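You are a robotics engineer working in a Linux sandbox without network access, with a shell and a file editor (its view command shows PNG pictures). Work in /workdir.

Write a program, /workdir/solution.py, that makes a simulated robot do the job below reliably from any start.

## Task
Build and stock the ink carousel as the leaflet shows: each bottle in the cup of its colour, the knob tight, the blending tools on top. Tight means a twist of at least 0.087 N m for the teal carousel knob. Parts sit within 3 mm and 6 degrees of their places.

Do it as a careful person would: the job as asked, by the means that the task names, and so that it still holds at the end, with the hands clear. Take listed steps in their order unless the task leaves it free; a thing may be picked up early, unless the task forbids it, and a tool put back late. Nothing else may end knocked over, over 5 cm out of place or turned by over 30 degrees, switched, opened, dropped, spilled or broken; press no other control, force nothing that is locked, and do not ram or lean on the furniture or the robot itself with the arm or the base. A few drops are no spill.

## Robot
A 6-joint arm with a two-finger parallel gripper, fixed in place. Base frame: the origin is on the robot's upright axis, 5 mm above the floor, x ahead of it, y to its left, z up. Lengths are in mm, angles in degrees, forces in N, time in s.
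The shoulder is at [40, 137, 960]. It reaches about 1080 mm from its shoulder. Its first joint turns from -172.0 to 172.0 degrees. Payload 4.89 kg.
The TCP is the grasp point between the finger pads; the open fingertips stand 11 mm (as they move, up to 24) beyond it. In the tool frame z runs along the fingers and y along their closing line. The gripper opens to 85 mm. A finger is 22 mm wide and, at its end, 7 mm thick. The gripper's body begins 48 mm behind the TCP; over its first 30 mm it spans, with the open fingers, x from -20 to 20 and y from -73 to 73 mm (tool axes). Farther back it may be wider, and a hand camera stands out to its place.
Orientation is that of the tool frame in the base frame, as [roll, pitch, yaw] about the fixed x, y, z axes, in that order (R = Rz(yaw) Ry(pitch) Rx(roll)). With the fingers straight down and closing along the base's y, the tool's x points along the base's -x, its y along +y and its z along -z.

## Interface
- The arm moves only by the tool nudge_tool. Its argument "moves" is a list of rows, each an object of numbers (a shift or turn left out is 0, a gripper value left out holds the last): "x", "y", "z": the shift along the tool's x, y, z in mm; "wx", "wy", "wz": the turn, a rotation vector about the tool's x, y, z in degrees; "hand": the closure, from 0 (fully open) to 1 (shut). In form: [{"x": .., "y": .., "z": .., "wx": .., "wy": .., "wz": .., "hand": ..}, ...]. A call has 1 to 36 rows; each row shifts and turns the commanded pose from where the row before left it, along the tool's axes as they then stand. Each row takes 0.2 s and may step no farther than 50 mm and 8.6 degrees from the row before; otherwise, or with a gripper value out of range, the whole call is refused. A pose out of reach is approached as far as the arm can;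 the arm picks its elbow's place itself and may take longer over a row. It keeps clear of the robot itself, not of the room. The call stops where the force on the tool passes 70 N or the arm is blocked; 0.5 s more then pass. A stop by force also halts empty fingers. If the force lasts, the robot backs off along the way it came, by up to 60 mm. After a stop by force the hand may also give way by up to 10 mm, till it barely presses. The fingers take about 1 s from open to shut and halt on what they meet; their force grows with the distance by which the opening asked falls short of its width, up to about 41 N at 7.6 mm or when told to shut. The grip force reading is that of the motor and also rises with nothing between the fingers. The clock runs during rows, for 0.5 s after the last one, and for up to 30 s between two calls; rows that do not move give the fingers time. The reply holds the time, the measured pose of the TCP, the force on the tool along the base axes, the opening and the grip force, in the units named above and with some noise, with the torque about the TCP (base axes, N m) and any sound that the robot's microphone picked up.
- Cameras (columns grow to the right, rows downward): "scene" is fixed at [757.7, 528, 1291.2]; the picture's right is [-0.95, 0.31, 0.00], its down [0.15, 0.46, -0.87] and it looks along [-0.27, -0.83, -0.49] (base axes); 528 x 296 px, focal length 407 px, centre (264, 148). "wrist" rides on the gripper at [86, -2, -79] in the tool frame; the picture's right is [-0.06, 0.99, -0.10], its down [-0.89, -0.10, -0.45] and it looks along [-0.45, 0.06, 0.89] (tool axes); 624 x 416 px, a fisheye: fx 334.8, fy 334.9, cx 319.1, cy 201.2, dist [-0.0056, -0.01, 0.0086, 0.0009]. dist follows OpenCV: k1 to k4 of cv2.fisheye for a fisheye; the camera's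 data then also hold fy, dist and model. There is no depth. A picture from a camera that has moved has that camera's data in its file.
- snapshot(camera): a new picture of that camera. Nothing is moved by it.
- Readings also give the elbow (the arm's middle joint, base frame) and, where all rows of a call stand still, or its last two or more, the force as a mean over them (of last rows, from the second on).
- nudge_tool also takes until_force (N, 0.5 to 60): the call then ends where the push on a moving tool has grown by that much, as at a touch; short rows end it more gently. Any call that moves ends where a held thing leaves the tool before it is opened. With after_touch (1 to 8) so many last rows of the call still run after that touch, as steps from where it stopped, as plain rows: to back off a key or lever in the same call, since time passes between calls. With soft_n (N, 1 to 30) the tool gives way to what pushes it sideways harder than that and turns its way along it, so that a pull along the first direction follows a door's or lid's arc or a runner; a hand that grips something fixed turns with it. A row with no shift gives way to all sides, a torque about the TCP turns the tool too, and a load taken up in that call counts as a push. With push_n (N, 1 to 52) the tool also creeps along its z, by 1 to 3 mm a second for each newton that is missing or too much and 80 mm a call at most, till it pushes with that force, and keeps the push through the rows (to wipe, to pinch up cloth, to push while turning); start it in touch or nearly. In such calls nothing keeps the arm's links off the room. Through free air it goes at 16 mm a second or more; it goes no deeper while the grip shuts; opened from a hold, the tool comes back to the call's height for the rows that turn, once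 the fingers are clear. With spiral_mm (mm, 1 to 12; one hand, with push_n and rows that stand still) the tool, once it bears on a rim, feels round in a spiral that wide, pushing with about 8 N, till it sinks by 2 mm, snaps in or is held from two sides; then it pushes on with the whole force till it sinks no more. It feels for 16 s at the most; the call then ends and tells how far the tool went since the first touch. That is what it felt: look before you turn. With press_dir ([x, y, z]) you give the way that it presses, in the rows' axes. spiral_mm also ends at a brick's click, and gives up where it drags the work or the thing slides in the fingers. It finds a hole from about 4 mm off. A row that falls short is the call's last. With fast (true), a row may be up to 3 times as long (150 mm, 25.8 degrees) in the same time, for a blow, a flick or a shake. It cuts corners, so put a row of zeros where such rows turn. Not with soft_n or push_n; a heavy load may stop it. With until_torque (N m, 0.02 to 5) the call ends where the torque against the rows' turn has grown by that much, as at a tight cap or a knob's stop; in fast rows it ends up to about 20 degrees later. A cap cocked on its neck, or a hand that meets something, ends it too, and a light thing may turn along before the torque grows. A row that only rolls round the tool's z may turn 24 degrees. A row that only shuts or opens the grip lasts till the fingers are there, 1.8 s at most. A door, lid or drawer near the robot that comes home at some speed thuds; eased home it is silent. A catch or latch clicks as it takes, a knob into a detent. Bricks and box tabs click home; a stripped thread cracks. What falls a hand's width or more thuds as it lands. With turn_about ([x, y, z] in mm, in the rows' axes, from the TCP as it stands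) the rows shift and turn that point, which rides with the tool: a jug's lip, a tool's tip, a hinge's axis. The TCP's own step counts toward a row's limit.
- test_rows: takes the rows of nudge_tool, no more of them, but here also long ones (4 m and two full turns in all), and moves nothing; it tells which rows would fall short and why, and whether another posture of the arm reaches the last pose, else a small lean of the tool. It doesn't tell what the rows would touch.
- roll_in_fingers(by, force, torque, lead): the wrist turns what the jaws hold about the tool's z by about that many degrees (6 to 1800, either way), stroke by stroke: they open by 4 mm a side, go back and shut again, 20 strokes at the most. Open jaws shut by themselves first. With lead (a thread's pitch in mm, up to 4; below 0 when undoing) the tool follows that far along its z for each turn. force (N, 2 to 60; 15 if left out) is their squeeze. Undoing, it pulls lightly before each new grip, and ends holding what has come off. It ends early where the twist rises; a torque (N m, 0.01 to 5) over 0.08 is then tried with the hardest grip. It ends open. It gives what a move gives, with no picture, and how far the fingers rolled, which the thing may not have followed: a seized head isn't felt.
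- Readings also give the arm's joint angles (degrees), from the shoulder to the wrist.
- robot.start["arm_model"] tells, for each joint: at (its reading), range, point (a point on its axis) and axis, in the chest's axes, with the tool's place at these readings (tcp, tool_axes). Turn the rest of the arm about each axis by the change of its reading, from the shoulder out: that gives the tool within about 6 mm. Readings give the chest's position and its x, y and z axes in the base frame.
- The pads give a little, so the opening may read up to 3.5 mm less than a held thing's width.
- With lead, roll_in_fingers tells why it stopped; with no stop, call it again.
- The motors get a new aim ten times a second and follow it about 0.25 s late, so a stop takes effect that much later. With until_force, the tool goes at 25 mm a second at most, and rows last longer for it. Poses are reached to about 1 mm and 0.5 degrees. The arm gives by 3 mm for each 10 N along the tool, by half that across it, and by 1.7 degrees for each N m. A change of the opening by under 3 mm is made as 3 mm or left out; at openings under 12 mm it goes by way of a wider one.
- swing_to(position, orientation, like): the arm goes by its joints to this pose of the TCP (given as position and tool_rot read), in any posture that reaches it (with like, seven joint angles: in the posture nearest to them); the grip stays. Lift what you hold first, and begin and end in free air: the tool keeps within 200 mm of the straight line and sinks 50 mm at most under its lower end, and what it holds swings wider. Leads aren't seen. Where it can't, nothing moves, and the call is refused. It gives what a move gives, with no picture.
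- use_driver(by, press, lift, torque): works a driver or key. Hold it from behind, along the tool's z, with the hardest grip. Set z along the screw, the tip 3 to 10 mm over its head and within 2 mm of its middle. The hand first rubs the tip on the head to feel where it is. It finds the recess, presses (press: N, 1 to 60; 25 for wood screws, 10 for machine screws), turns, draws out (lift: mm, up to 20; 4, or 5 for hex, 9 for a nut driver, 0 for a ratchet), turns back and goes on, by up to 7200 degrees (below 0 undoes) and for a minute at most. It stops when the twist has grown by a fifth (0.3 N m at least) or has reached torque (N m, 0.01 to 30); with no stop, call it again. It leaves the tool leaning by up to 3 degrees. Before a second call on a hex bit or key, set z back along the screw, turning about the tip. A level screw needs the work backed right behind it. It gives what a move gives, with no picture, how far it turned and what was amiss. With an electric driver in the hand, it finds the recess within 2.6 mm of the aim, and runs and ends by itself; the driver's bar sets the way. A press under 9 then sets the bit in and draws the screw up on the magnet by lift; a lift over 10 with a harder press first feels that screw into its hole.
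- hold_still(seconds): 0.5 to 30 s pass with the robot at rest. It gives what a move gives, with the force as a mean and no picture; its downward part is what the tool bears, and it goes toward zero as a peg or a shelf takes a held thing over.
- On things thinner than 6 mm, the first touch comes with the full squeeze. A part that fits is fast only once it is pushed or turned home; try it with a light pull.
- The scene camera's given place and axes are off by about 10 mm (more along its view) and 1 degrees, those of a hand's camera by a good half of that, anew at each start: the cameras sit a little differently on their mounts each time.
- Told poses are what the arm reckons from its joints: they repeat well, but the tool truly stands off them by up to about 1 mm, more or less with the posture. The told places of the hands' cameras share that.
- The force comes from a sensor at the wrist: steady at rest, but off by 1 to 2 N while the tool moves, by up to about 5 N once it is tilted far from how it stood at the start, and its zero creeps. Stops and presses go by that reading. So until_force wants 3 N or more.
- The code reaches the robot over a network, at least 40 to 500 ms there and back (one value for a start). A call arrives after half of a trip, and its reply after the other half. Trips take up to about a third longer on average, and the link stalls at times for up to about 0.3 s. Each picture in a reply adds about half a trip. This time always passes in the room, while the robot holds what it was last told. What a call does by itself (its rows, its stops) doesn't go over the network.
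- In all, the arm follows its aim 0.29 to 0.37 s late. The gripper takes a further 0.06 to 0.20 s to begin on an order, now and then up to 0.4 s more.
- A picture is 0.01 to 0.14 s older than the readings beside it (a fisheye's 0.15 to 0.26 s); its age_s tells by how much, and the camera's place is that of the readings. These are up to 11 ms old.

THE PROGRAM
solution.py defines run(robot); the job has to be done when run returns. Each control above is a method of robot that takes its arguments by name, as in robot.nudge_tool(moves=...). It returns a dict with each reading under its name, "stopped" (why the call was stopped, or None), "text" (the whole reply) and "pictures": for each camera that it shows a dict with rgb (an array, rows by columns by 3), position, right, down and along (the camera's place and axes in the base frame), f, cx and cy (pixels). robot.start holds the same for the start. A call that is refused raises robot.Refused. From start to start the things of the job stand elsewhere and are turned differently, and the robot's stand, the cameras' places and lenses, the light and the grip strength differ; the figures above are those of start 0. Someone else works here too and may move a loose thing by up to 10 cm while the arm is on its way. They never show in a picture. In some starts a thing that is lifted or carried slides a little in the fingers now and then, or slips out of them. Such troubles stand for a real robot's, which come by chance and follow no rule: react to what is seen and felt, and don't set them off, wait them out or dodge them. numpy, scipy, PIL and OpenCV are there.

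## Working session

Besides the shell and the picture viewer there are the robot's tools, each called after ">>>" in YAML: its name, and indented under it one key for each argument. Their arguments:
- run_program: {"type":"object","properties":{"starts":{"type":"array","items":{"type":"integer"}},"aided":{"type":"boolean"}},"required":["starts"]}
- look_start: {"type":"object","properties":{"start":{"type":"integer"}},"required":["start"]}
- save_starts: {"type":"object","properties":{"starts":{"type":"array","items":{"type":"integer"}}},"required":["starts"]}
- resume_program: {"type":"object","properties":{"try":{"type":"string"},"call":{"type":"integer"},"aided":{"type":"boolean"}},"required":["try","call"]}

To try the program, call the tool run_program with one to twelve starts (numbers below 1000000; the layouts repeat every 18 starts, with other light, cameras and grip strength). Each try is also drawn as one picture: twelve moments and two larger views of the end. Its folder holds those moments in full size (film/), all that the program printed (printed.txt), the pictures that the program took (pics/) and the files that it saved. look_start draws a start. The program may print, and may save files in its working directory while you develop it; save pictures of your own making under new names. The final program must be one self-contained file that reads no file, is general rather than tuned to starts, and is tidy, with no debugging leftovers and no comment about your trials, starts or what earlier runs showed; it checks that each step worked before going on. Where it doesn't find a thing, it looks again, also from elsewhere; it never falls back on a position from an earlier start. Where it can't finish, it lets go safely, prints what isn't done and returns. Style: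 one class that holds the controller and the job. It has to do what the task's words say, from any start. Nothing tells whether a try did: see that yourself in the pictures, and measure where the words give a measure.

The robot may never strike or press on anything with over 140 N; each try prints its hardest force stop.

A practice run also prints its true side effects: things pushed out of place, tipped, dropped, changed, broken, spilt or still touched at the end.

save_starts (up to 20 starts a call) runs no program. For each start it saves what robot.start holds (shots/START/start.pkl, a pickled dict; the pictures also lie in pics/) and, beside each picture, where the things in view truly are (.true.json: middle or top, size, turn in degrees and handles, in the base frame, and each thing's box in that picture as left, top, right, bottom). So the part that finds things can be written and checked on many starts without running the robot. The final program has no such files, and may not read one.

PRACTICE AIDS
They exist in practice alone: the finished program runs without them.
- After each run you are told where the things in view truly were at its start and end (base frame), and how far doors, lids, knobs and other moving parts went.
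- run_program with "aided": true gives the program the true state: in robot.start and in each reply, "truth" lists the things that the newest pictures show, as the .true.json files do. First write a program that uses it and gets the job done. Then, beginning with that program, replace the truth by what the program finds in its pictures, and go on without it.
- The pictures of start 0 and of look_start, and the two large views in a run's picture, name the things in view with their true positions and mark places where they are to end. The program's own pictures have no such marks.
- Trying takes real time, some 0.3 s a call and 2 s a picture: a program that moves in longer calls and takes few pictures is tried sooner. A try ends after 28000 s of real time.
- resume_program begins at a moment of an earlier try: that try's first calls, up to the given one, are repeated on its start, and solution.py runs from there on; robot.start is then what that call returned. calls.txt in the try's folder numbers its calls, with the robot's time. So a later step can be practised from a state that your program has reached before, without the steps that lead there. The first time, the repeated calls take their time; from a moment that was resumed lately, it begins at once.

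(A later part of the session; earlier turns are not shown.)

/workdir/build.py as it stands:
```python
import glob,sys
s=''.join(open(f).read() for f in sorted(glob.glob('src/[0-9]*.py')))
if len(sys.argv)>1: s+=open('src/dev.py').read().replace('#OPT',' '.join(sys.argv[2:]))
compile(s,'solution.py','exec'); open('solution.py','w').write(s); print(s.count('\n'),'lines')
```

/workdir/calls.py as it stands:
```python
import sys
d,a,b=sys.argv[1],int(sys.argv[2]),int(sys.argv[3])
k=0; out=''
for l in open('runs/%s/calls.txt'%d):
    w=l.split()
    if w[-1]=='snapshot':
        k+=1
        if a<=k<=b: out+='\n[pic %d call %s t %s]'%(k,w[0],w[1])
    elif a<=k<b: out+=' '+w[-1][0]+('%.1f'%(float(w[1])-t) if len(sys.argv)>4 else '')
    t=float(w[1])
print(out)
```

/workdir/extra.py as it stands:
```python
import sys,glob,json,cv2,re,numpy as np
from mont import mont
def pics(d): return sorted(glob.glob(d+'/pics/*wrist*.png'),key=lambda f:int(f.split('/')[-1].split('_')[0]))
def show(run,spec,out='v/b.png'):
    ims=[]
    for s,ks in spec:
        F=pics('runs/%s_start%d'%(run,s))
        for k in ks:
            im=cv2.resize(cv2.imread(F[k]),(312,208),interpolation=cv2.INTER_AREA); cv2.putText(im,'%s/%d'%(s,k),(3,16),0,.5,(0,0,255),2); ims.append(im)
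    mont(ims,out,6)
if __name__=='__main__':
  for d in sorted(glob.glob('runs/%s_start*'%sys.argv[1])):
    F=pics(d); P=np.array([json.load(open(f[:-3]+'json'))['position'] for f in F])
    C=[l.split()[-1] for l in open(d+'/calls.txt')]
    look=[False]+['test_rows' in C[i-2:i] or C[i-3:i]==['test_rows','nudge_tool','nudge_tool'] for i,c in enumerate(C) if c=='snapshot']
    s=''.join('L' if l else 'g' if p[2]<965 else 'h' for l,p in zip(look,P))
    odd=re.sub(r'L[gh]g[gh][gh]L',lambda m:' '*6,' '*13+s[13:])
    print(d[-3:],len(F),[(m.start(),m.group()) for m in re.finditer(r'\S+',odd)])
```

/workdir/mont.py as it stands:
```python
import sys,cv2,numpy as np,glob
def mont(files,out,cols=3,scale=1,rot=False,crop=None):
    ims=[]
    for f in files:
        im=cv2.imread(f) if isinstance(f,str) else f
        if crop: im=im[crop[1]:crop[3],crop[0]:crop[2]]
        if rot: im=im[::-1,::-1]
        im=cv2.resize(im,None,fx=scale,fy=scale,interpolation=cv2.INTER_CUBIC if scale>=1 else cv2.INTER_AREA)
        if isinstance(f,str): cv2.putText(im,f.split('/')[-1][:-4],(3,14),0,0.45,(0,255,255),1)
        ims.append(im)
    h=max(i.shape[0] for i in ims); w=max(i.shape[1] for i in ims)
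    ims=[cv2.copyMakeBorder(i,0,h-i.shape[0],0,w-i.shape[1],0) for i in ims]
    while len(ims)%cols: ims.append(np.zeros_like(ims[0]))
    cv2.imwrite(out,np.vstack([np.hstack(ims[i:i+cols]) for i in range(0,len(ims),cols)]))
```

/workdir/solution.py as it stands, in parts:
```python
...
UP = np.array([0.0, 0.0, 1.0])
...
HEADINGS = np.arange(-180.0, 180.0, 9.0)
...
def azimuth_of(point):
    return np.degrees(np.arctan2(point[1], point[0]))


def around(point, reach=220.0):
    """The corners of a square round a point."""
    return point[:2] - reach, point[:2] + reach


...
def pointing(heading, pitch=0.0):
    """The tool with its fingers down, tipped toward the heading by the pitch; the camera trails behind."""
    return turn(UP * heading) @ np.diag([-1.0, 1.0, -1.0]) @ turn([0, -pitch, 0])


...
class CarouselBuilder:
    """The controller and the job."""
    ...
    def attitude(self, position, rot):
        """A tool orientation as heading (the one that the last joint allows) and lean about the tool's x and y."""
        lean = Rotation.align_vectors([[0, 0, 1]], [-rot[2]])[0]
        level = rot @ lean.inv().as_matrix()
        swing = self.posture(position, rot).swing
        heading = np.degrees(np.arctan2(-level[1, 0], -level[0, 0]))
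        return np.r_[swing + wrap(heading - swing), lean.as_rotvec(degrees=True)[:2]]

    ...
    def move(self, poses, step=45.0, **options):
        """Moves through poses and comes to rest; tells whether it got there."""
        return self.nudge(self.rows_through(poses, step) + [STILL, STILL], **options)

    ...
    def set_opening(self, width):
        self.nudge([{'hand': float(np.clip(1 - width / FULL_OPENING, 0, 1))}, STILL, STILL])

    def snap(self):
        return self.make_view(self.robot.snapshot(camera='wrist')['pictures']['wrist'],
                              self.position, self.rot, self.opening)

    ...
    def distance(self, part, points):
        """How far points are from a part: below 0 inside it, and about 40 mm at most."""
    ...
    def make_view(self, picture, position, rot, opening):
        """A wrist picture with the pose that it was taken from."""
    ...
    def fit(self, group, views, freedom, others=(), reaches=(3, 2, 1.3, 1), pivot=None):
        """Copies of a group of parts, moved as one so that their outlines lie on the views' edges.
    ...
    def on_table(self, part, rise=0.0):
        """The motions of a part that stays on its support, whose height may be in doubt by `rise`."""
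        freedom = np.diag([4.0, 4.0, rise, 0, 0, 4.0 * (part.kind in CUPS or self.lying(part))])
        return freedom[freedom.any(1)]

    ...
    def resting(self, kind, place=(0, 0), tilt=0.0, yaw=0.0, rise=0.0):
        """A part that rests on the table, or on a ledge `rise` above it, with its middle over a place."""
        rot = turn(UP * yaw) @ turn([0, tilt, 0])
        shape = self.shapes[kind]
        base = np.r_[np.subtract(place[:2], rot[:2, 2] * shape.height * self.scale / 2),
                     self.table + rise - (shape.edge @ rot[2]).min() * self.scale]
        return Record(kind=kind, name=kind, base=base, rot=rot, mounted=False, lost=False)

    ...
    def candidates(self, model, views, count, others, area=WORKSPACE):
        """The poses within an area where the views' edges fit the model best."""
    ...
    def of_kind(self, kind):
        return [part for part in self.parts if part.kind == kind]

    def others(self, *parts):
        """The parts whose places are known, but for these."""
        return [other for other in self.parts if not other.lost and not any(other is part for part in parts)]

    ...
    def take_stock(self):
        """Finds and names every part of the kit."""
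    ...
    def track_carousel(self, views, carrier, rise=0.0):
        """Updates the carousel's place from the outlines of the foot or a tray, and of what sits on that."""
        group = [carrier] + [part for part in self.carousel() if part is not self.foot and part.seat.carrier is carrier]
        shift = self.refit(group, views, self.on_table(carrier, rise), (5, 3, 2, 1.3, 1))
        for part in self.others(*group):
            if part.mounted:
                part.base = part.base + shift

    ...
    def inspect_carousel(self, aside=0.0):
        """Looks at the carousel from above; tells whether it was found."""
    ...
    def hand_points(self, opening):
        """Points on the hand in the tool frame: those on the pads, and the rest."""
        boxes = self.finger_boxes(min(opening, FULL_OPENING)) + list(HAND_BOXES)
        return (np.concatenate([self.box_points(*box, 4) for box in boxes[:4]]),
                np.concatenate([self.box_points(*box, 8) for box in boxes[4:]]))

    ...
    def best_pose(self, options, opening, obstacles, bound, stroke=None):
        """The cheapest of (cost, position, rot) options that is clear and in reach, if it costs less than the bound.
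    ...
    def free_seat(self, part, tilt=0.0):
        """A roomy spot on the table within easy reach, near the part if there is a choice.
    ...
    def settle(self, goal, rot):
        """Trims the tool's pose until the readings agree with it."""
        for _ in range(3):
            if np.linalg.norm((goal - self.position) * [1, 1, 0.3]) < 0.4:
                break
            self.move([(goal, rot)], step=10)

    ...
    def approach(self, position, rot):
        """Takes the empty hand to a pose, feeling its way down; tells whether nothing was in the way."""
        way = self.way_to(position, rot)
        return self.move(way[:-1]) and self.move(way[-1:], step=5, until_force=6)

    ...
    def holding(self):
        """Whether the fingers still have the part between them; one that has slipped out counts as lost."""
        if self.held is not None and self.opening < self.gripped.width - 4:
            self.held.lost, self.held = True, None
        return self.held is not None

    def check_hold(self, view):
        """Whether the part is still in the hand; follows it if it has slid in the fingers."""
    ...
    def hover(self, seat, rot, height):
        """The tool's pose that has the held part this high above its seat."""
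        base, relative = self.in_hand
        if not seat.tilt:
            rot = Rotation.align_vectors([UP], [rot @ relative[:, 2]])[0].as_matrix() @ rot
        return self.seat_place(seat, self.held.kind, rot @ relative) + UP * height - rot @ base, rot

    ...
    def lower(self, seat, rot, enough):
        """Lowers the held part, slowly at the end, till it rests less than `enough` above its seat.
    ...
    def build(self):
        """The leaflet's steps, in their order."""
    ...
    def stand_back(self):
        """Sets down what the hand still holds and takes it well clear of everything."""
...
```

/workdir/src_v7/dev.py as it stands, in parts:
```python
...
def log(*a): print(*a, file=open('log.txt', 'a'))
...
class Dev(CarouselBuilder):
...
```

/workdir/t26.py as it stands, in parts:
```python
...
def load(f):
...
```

```bash
cd /workdir && cat > t29.py <<'E'
import json,cv2
from t26 import *
from extra import pics as picfiles
def views_of(b,P,run):
    """views of a plain run's pictures, using the tool-camera relation of a logged run of the same start"""
    p=P[0]; A=np.array([p[k] for k in ('right','down','along')],float).T
    relR=p['R'].T@A; relp=(np.array(p['position'])-p['p'])@p['R']
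    F=picfiles('runs/'+run)
    def get(k,w=30.):
        j=json.load(open(F[k][:-3]+'json')); c=dict(p); c.update({q:j[q] for q in ('position','right','down','along')})
        c['rgb']=cv2.imread(F[k])[...,::-1].copy()
        R=np.array([c[q] for q in ('right','down','along')],float).T@relR.T
        return b.make_view(c,np.array(c['position'])-R@relp,R,w)
    return get
def state(b,P,i):
    b.mount,b.table,b.scale,b.parts=copy.deepcopy(P[i]['state']); b.foot=b.of_kind('foot')[0]
def named(b,n): return [p for p in b.parts if p.name==n][0]
if __name__=='__main__':
    b,P=load('runs/052_start160/log.pkl'); state(b,P,25); get=views_of(b,P,'049_start160')
    pink=named(b,'pink bottle'); print(pink.base)
    for k,g in ((45,(46,47)),(93,(94,95)),(100,(101,102)),(106,(109,110)),(138,())):
        v=get(k); c=b.candidates(b.resting('bottle'),[v],1,(),around(pink.base,30))[0]; c=b.fit([c],[v],b.on_table(c))[0]; print(k,'pink',c.base)
        for q in g:
            p,R,_=get(q).tool
            for w in (50,36):
                pts=np.concatenate(b.hand_points(w))@R.T+p
                print('   ',q,w,p,b.attitude(p,R),'lowest %.1f'%(pts[:,2].min()-730),'gap %.1f'%b.distance(c,pts).min(),'tip in tool',(c.base+UP*72*b.scale-p)@R)
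    for q,w in ((16,36),(22,26.7),(149,26.7),(161,29),(193,23)):
        p,R,_=get(q).tool; a,r=b.hand_points(w); print(q,p,b.attitude(p,R),'pads %.1f rest %.1f'%((a@R.T+p)[:,2].min()-730,(r@R.T+p)[:,2].min()-730))
E
python t29.py; sed -n '/def fingertip/,/def unhidden/p' solution.py | head -60
```

```text
[699.  158.8 729.4]
45 pink [700.1 146.9 729.4]
    46 50 [709.3 230.5 838.1] [ 8.8 -0.1  0.4] lowest 87.2 gap 44.9 tip in tool [ 21.5 -81.3  32. ]
    46 36 [709.3 230.5 838.1] [ 8.8 -0.1  0.4] lowest 84.9 gap 44.9 tip in tool [ 21.5 -81.3  32. ]
    47 50 [707.9 230.  801.5] [ 8.8 -0.1  0.4] lowest 50.5 gap 28.3 tip in tool [ 20.4 -81.   -4.7]
    47 36 [707.9 230.  801.5] [ 8.8 -0.1  0.4] lowest 48.3 gap 32.8 tip in tool [ 20.4 -81.   -4.7]
93 pink [700.3 147.3 729.4]
    94 50 [638.4 122.2 770.9] [ 0.2  0.  -0.1] lowest 20.0 gap 33.7 tip in tool [-62.1  24.8 -35.1]
    94 36 [638.4 122.2 770.9] [ 0.2  0.  -0.1] lowest 17.8 gap 33.3 tip in tool [-62.1  24.8 -35.1]
    95 50 [637.1 122.6 753.8] [ 0.2 -0.4  0.1] lowest 2.8 gap 32.1 tip in tool [-63.2  24.8 -52.2]
    95 36 [637.1 122.6 753.8] [ 0.2 -0.4  0.1] lowest 0.6 gap 31.4 tip in tool [-63.2  24.8 -52.2]
100 pink [700.  146.9 729.4]
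    101 50 [637.9 108.7 770.1] [-27.2   0.   -0. ] lowest 19.3 gap 17.1 tip in tool [-37.8  62.4 -36. ]
    101 36 [637.9 108.7 770.1] [-27.2   0.   -0. ] lowest 17.1 gap 18.7 tip in tool [-37.8  62.4 -36. ]
    102 50 [637.6 109.8 753. ] [-27.2   0.   -0. ] lowest 2.2 gap 15.8 tip in tool [-38.6  61.6 -53.1]
    102 36 [637.6 109.8 753. ] [-27.2   0.   -0. ] lowest -0.1 gap 16.4 tip in tool [-38.6  61.6 -53.1]
106 pink [700.1 147.  729.4]
    109 50 [580.6 149.4 769.9] [-0.1 -0.   0.2] lowest 19.0 gap 41.8 tip in tool [-119.3   -2.3  -36.5]
    109 36 [580.6 149.4 769.9] [-0.1 -0.   0.2] lowest 16.8 gap 41.8 tip in tool [-119.3   -2.3  -36.5]
    110 50 [579.7 149.3 753.6] [-0.1 -0.   0.2] lowest 2.8 gap 41.8 tip in tool [-120.2   -2.1  -52.9]
    110 36 [579.7 149.3 753.6] [-0.1 -0.   0.2] lowest 0.5 gap 41.8 tip in tool [-120.2   -2.1  -52.9]
138 pink [700.3 147.  729.4]
16 [778.3   9.7 755.3] [-108.1   -0.2  -37.1] pads 0.1 rest 30.6
22 [ 545.4 -414.5  770. ] [-54.2   0.1 -36.9] pads 14.2 rest 44.8
149 [ 505.1 -632.5  768.8] [-63.1  -0.2   0.1] pads 14.8 rest 54.8
161 [703.3  16.2 755.5] [-18.1  -0.4   0.2] pads 1.6 rest 41.4
193 [ 528.3 -420.4  756. ] [-64.8  -0.4 -46.1] pads 1.3 rest 14.2
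    def fingertip(opening):
        """How far the fingertips stand beyond the TCP."""
        return float(np.interp(opening, (0, 26, 34, 43, 60, 75, 85), (24.3, 24, 23.3, 22.2, 18.8, 14.6, 10.8)))

    @staticmethod
    def box_points(low, high, spacing):
        """Points on the surface of a box."""
        axes = [np.linspace(a, b, int(np.ceil(abs(b - a) / spacing)) + 1) for a, b in zip(low, high)]
        points = np.stack(np.meshgrid(*axes), -1).reshape(-1, 3)
        return points[(np.isclose(points, low) | np.isclose(points, high)).any(1)]

    def finger_boxes(self, opening):
        """Boxes in the tool frame that cover both fingers and their linkage."""
        tip, half = self.fingertip(opening), opening / 2
        boxes = [((-11, half, tip - 8), (11, half + 7.5, tip)),
                 ((-11, half, tip - 40), (11, half + 13, tip - 8)),
                 ((-11, half + 2, tip - 52), (11, half + 31, tip - 40)),
                 ((-20, half * 0.8 + 2, -55), (20, half + 13, tip - 45)),
                 ((-14, half + 10, -55), (14, max(half + 33, 48), tip - 52)),
                 ((-20, 8, -90), (20, max(half + 30, 66), -55))]
        return [(np.multiply(low, (1, side, 1)), np.multiply(high, (1, side, 1)))
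                for low, high in boxes for side in (1, -1)]

    # ---------------------------------------------------------------- taking stock

    def look_from(self, eye, rot):
        """A view from this camera place, reached high over everything; None if the arm can't get there."""
        goal = eye - rot @ CAMERA_IN_TOOL
        height = max(min(self.position[2], self.table + SURVEY_HEIGHT - 95), goal[2])
        way = [(np.r_[self.position[:2], max(self.position[2], goal[2] - 60)], self.rot)]
        apart = wrap(azimuth_of(goal) - azimuth_of(self.position))
        if abs(apart) > 50:
            between = azimuth_of(self.position) + apart / 2
            way.append((polar(600, between, height), pointing(between)))
        if height > goal[2] + 30:
            way.append((polar(min(np.hypot(*goal[:2]), 720), azimuth_of(goal), height), rot))
        way.append((goal, rot))
        return self.snap() if self.reachable(way) and self.move(way) else None

    def survey(self, shift):
        """Views of the whole table: a near arc that looks outward and a far arc that looks down."""
        scene = self.robot.start['pictures']['scene']
        eye, along = np.array(scene['position']), np.array(scene['along'])
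        centre = azimuth_of(eye + along * (self.table - eye[2]) / along[2]) + shift
        ends = max(centre - 55, LAST_AZIMUTH), centre + 55
        stops = [(540, a, a + skew, pitch) for a, skew, pitch in
                 zip(np.linspace(*ends, 6), (0, -40, 40, -40, 40, -20), (-10, 5, 5, 5, 5, -10))]
        stops += [(850, a, a + 130, -20) for a in np.linspace(ends[1] - 8, ends[0] - 3, 6)]
        if azimuth_of(self.position) > centre:
            stops = stops[5::-1] + stops[:5:-1]
        views = []
        for radius, azimuth, heading, pitch in stops:
            for retreat in (0, 6, 12):
                view = self.look_from(polar(radius, azimuth + retreat, self.table + SURVEY_HEIGHT),
                                      pointing(heading + retreat, pitch))
                if view is not None:
                    views.append(view)
                    break
        return views
```

```bash
cd /workdir && cat runs/*/log.txt | grep -o "stopped in row [0-9]*: [^']*" | sed 's/stopped in row [0-9]*: //' | cut -c1-150 | sort | uniq -c | sort -rn | head -12; grep -l "N\b.*limit\|rose to\|passed" runs/*/log.txt runs/*/printed.txt | head; grep -h "stock mount" runs/*/log.txt | sed 's/.*table \([0-9.]*\) scale.*\[(\[\([0-9.]*\),.*/\1 \2/' | awk 'NF==2{d=$1-$2; printf "%.1f ", d}'; echo
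```

```text
   1976 FORCE
     60 the torque grew by the amount asked; the commanded pose is now the measured one
     39 the force on the tool changed by as much as was asked; the commanded pose now lies on the row
     25 the held thing left the tool; the commanded pose is now the measured one
      5 the force on the tool changed by as much a
      5 it sank and bears again, or is held from two sides; the commanded pose is now the measured one
runs/012_start0/log.txt
runs/013_start0/log.txt
runs/046_start142/printed.txt
-0.1 0.8 -0.9 -0.1 0.1 1.6 -0.4 -0.9 -0.8 0.6 0.6 0.9 1.7 0.4 2.1 0.0 1.5 -0.6 0.0 -0.7 -0.5 -0.2 0.2 -0.8 0.5 -1.0 0.6 0.5 0.8 -0.9 -1.2 -0.9 1.2 0.2 0.5 -0.5 -1.0 -0.5 1.0 -0.2 -1.4 0.4 1.0 0.4 -0.7 1.5 -0.8 -1.5 0.3 0.5 1.0 0.6 -0.7 -0.2 1.6 -1.0 -1.0 1.9 0.5 -0.6 0.2 -0.6 
```

```bash
cd /workdir && for r in 041 042 043 044 045 046; do for d in runs/${r}_*; do echo "== $d"; grep -v "^chest\|^joint\|^elbow\|^tool_rot\|^grasp" $d/printed.txt | cut -c1-330 | head -12; done; done; grep -h "N\b.*limit\|rose to\|passed" runs/012_start0/log.txt runs/013_start0/log.txt | cut -c1-400 | head -5; cat runs/046_start142/solution.py | head -20
```

```text
== runs/041_start142
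clock: 1143.2
position: [647.3, -201.3, 932.8]
force: [2.9, 2.0, 0.0]
torque: [-0.32, -0.22, 0.03]
grip_width: 29.6
stops so far: 1, the hardest at 70 N
Traceback (most recent call last):
  File "solution.py", line 3, in run
== runs/042_start142
clock: 864.3
position: [629.5, 66.4, 973.6]
force: [0.1, 0.4, 0.0]
mean force: [-0.04, 1.01, 0.03]
torque: [-0.05, 0.0, 0.01]
grip_width: 29.1
stops so far: 1, the hardest at 70 N
Traceback (most recent call last):
== runs/043_start142
['position: [642.7, -199.8, 861.4]', 'force: [1.5, -1.2, 0.4]']
== runs/044_start142
['position: [619.6, -136.0, 852.9]', 'force: [0.3, 0.5, 0.3]', 'stops so far: 1, the hardest at 70 N']
== runs/045_start142
['position: [639.9, -198.4, 864.5]', 'tool_rot: [-179.7, 36.9, 144.2]', 'force: [0.8, 0.0, -1.0]', 'torque: [0.17, 0.24, 0.02]', 'grip_width: 26.9', "stopped in row 18: the force on the tool changed by as much as was asked; the commanded pose now lies on the row's line, as far along as the tool got"]
Traceback (most recent call last):
  File "solution.py", line 3, in run
    raise RuntimeError('inspection only')
RuntimeError: inspection only
== runs/046_start142
['position: [638.4, -195.7, 797.9]', 'tool_rot: [-179.7, 36.9, 144.3]', 'force: [-8.4, 5.5, 3.2]', 'torque: [0.18, 0.14, 0.06]', 'grip_width: 26.9', 'stops so far: 1, the hardest at 70 N', 'stopped in row 20: the force on the tool passed its limit at 70 N (the readings are from after the stop); the commanded pose is now the meas
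Traceback (most recent call last):
  File "solution.py", line 3, in run
    raise RuntimeError('inspection only')
RuntimeError: inspection only
23 roll [524.0, -291.5, 913.2] [-178.4, -0.2, 100.8] F [-0.4, -0.6, 0.1] w 38.9 0.0 806.3 ['mean force: [-0.33, -0.05, 0.14]', 'fingers rolled: 631.0', 'strokes: 6', 'stopped: the twist at the wrist rose to the torque asked for']
stopped: the twist at the wrist rose to the torque asked for ['stopped', 'text', 'clock', 'position', 'tool_rot', 'force', 'mean force', 'torque', 'grip_width', 'grasp_force', 'joint angles', 'elbow', 'chest position', 'chest axes', 'fingers rolled', 'strokes', 'truth', 'pictures']
25 roll [522.9, -292.0, 917.3] [178.9, 1.4, 98.7] F [-0.1, 0.0, 0.5] w 38.9 0.0 892.3 ['mean force: [-0.12, -0.11, 0.55]', 'fingers rolled: 624.0', 'strokes: 6', 'stopped: the twist at the wrist rose to the torque asked for']
stopped: the twist at the wrist rose to the torque asked for ['stopped', 'text', 'clock', 'position', 'tool_rot', 'force', 'mean force', 'torque', 'grip_width', 'grasp_force', 'joint angles', 'elbow', 'chest position', 'chest axes', 'fingers rolled', 'strokes', 'truth', 'pictures']
def run(robot):
    print([l[:150] for l in robot.start['text'].split('\n') if 'stop' in l or l.startswith(('position','tool_rot','force','torque','heard','grip'))])
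    raise RuntimeError('inspection only')
```

```bash
cd /workdir
python build.py dev && cat >> solution.py <<'E'

def _build(s):
    s.take_stock(); s.inspect_carousel()
    spot=s.free_seat(s.of_kind('tool')[0],97).carrier.base
    s.set_opening(50); poses=[]
    for pitch in (0,46):
        rot=pointing(azimuth_of(spot),pitch); low=(s.hand_points(50)[0]@rot[2]).min()
        pose=s.best_pose([(0,spot-UP*low,pointing(h,pitch)) for h in HEADINGS],50,s.others(),90)
        if pose: poses.append((pitch,pose))
    for step in (1.2,1.8,2.4,3,3.6,4.2,5):
        for pitch,pose in poses:
            s.approach(pose.position+UP*20,pose.rot); out=[]
            for k in range(6):
                s.move([(pose.position+UP*(14+k*.7),pose.rot)],step=5)
                s.move([(pose.position-UP*8,pose.rot)],step=step,until_force=5)
                out.append('%.1f/%.0f'%(s.position[2]-pose.position[2],s.reply['force'][2]))
                if 'its limit' in s.reply['text']:
                    print('step',step,'pitch',pitch,s.reply['stopped']); return
            print(step,pitch,*out)
Dev.build=_build
def run(robot):
    b=Dev(robot); b.build(); b.stand_back(); raise SystemExit('touch test only')
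E
```

```text
1806 lines
```

>>> run_program:
  starts: [160,142]
  aided: true

```text
start 160: the program crashed; ended at 375 s after 142 calls; force stops 0; side effects: none; picture: runs/053_start160/film.png
truly, at the start (base frame, mm): carousel foot middle [648.0, -203.0, 822.0], turned 71.0 degrees; large carousel tray middle [550.0, -423.0, 749.0], turned -69.0 degrees; black spacer tube middle [500.0, -259.0, 763.0], turned -19.0 degrees; small carousel tray middle [505.0, -633.0, 745.0], turned -174.0 degrees; brass glide ring middle [637.0, 122.0, 735.0], turned -34.0 degrees; sealed red ink bottle middle [577.0, 47.0, 769.0], turned 67.0 degrees; sealed orange ink bottle middle [528.0, 1.0, 769.0], turned 64.0 degrees; sealed yellow ink bottle middle [627.0, -33.0, 769.0], turned -61.0 degrees; sealed green ink bottle middle [710.0, -412.0, 769.0], turned 120.0 degrees; sealed teal ink bottle middle [709.0, 230.0, 769.0], turned -89.0 degrees; sealed blue ink bottle middle [656.0, -603.0, 769.0], turned -19.0 degrees; sealed purple ink bottle middle [741.0, -608.0, 769.0], turned 39.0 degrees; sealed pink ink bottle middle [698.0, 158.0, 769.0], turned -117.0 degrees; sealed brown ink bottle middle [798.0, -240.0, 769.0], turned 140.0 degrees; sealed grey ink bottle middle [678.0, -532.0, 769.0], turned -61.0 degrees; wooden blending tool middle [593.0, -702.0, 771.0], turned 51.0 degrees
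truly, at the end (base frame, mm): carousel foot middle [648.0, -203.0, 822.0], turned 71.0 degrees; large carousel tray middle [550.0, -423.0, 749.0], turned -69.0 degrees; black spacer tube middle [500.0, -259.0, 763.0], turned -19.0 degrees; small carousel tray middle [505.0, -633.0, 745.0], turned -174.0 degrees; brass glide ring middle [775.0, 2.0, 735.0], turned 111.0 degrees; brass glide ring middle [637.0, 122.0, 735.0], turned -34.0 degrees; sealed red ink bottle middle [577.0, 47.0, 769.0], turned 67.0 degrees; sealed orange ink bottle middle [528.0, 1.0, 769.0], turned 64.0 degrees; sealed yellow ink bottle middle [627.0, -33.0, 769.0], turned -61.0 degrees; sealed green ink bottle middle [710.0, -412.0, 769.0], turned 120.0 degrees; sealed teal ink bottle middle [709.0, 230.0, 769.0], turned -89.0 degrees; sealed blue ink bottle middle [656.0, -603.0, 769.0], turned -19.0 degrees; sealed purple ink bottle middle [741.0, -608.0, 769.0], turned 39.0 degrees; sealed pink ink bottle middle [698.0, 158.0, 769.0], turned -117.0 degrees; sealed brown ink bottle middle [798.0, -240.0, 769.0], turned 140.0 degrees; sealed grey ink bottle middle [678.0, -532.0, 769.0], turned -61.0 degrees
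1.2 0 1.2/1 1.1/0 1.1/0 1.2/0 1.0/-0 1.0/1
1.8 0 1.0/1 0.9/0 1.1/0 1.0/-0 1.1/0 1.1/0
2.4 0 0.9/0 1.0/0 0.8/-0 1.1/1 1.0/1 1.0/0
3 0 1.0/0 0.8/0 1.0/1 1.0/1 1.1/0 1.1/1
3.6 0 1.1/1 1.1/1 1.0/1 1.0/1 0.9/1 1.0/2
4.2 0 1.0/1 1.0/1 0.9/2 1.0/1 0.9/1 1.1/1
5 0 0.8/1 1.2/2 1.1/1 1.0/1 1.1/1 1.0/1
touch test only

start 142: the program crashed; ended at 343 s after 142 calls; force stops 0; side effects: none; picture: runs/053_start142/film.png
truly, at the start (base frame, mm): carousel foot middle [648.0, -204.0, 822.0], turned 71.0 degrees; large carousel tray middle [550.0, -423.0, 749.0], turned -69.0 degrees; black spacer tube middle [500.0, -259.0, 763.0], turned -19.0 degrees; small carousel tray middle [505.0, -633.0, 745.0], turned -174.0 degrees; brass glide ring middle [775.0, 1.0, 735.0], turned 111.0 degrees; brass glide ring middle [637.0, 121.0, 735.0], turned -34.0 degrees; sealed red ink bottle middle [577.0, 47.0, 769.0], turned 67.0 degrees; sealed orange ink bottle middle [528.0, 1.0, 769.0], turned 64.0 degrees; sealed yellow ink bottle middle [627.0, -33.0, 769.0], turned -61.0 degrees; sealed green ink bottle middle [709.0, -412.0, 769.0], turned 120.0 degrees; sealed teal ink bottle middle [709.0, 229.0, 769.0], turned -89.0 degrees; sealed blue ink bottle middle [655.0, -603.0, 769.0], turned -19.0 degrees; sealed purple ink bottle middle [741.0, -609.0, 769.0], turned 39.0 degrees; sealed pink ink bottle middle [699.0, 158.0, 769.0], turned -117.0 degrees; sealed brown ink bottle middle [798.0, -240.0, 769.0], turned 140.0 degrees; sealed grey ink bottle middle [678.0, -532.0, 769.0], turned -61.0 degrees
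truly, at the end (base frame, mm): carousel foot middle [648.0, -204.0, 822.0], turned 71.0 degrees; large carousel tray middle [550.0, -423.0, 749.0], turned -69.0 degrees; black spacer tube middle [500.0, -259.0, 763.0], turned -19.0 degrees; small carousel tray middle [505.0, -633.0, 745.0], turned -174.0 degrees; brass glide ring middle [775.0, 1.0, 735.0], turned 111.0 degrees; brass glide ring middle [637.0, 121.0, 735.0], turned -34.0 degrees; sealed red ink bottle middle [577.0, 47.0, 769.0], turned 67.0 degrees; sealed orange ink bottle middle [528.0, 1.0, 769.0], turned 64.0 degrees; sealed yellow ink bottle middle [627.0, -33.0, 769.0], turned -61.0 degrees; sealed green ink bottle middle [709.0, -412.0, 769.0], turned 120.0 degrees; sealed teal ink bottle middle [709.0, 229.0, 769.0], turned -89.0 degrees; sealed blue ink bottle middle [655.0, -603.0, 769.0], turned -19.0 degrees; sealed purple ink bottle middle [741.0, -609.0, 769.0], turned 39.0 degrees; sealed pink ink bottle middle [699.0, 158.0, 769.0], turned -117.0 degrees; sealed brown ink bottle middle [798.0, -240.0, 769.0], turned 140.0 degrees; sealed grey ink bottle middle [678.0, -532.0, 769.0], turned -61.0 degrees
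1.2 0 1.4/1 1.5/0 1.2/1 1.3/0 1.2/0 1.4/-0
1.8 0 1.1/0 1.3/0 1.1/0 1.2/0 1.4/1 1.3/0
2.4 0 1.3/0 1.1/0 1.3/1 1.1/-0 1.3/0 1.0/0
3 0 1.2/1 1.4/1 1.4/1 1.3/1 1.1/0 1.0/1
3.6 0 1.4/0 1.3/1 1.1/1 1.2/1 1.1/2 1.1/1
4.2 0 1.2/1 1.0/1 1.1/1 1.1/0 1.2/0 1.2/1
5 0 1.3/0 1.4/1 1.3/1 1.2/2 1.3/1 1.3/0
touch test only
```

```bash
cd /workdir
python calls.py 052_start160 109 112 t | cut -c1-600
python build.py dev "SKIP=tuple(INKS)+('tool',)" && cat >> solution.py <<'E'

def _lower(s,seat,rot,enough):
    name=s.held.name
    for k in range(10):
        if k:
            s.move([s.hover(seat,rot,seat.entry*s.scale+7)],step=5,until_force=10)
            if s.position[2]<s.hover(seat,rot,seat.entry*s.scale+5)[0][2]: log('NOTE up stopped')
            elif s.check_hold(s.snap()):
                s.track_carousel([s.snap()],seat.carrier); s.settle(*s.hover(seat,rot,seat.entry*s.scale+7))
            if not s.holding(): return False
        log('TRY',name,k,'seat z %.1f'%s.hover(seat,rot,0)[0][2])
        r=CarouselBuilder.lower(s,seat,rot,enough)
        if 'stops so far' in s.reply['text']:
            log('LIMIT',name); s.snap(); raise SystemExit('force stop at '+name)
        if not r or name=='knob' or not seat.carrier.mounted: break
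    return r
Dev.lower=_lower
_run=run
def run(robot):
    _run(robot); raise SystemExit('insertion test only')
E
```

```text
[pic 109 call 489 t 1097.8] n2.0 n3.1 n2.2
[pic 110 call 493 t 1105.6] n2.5 n4.7
[pic 111 call 496 t 1113.3] n2.8
[pic 112 call 498 t 1116.6]
1806 lines
```

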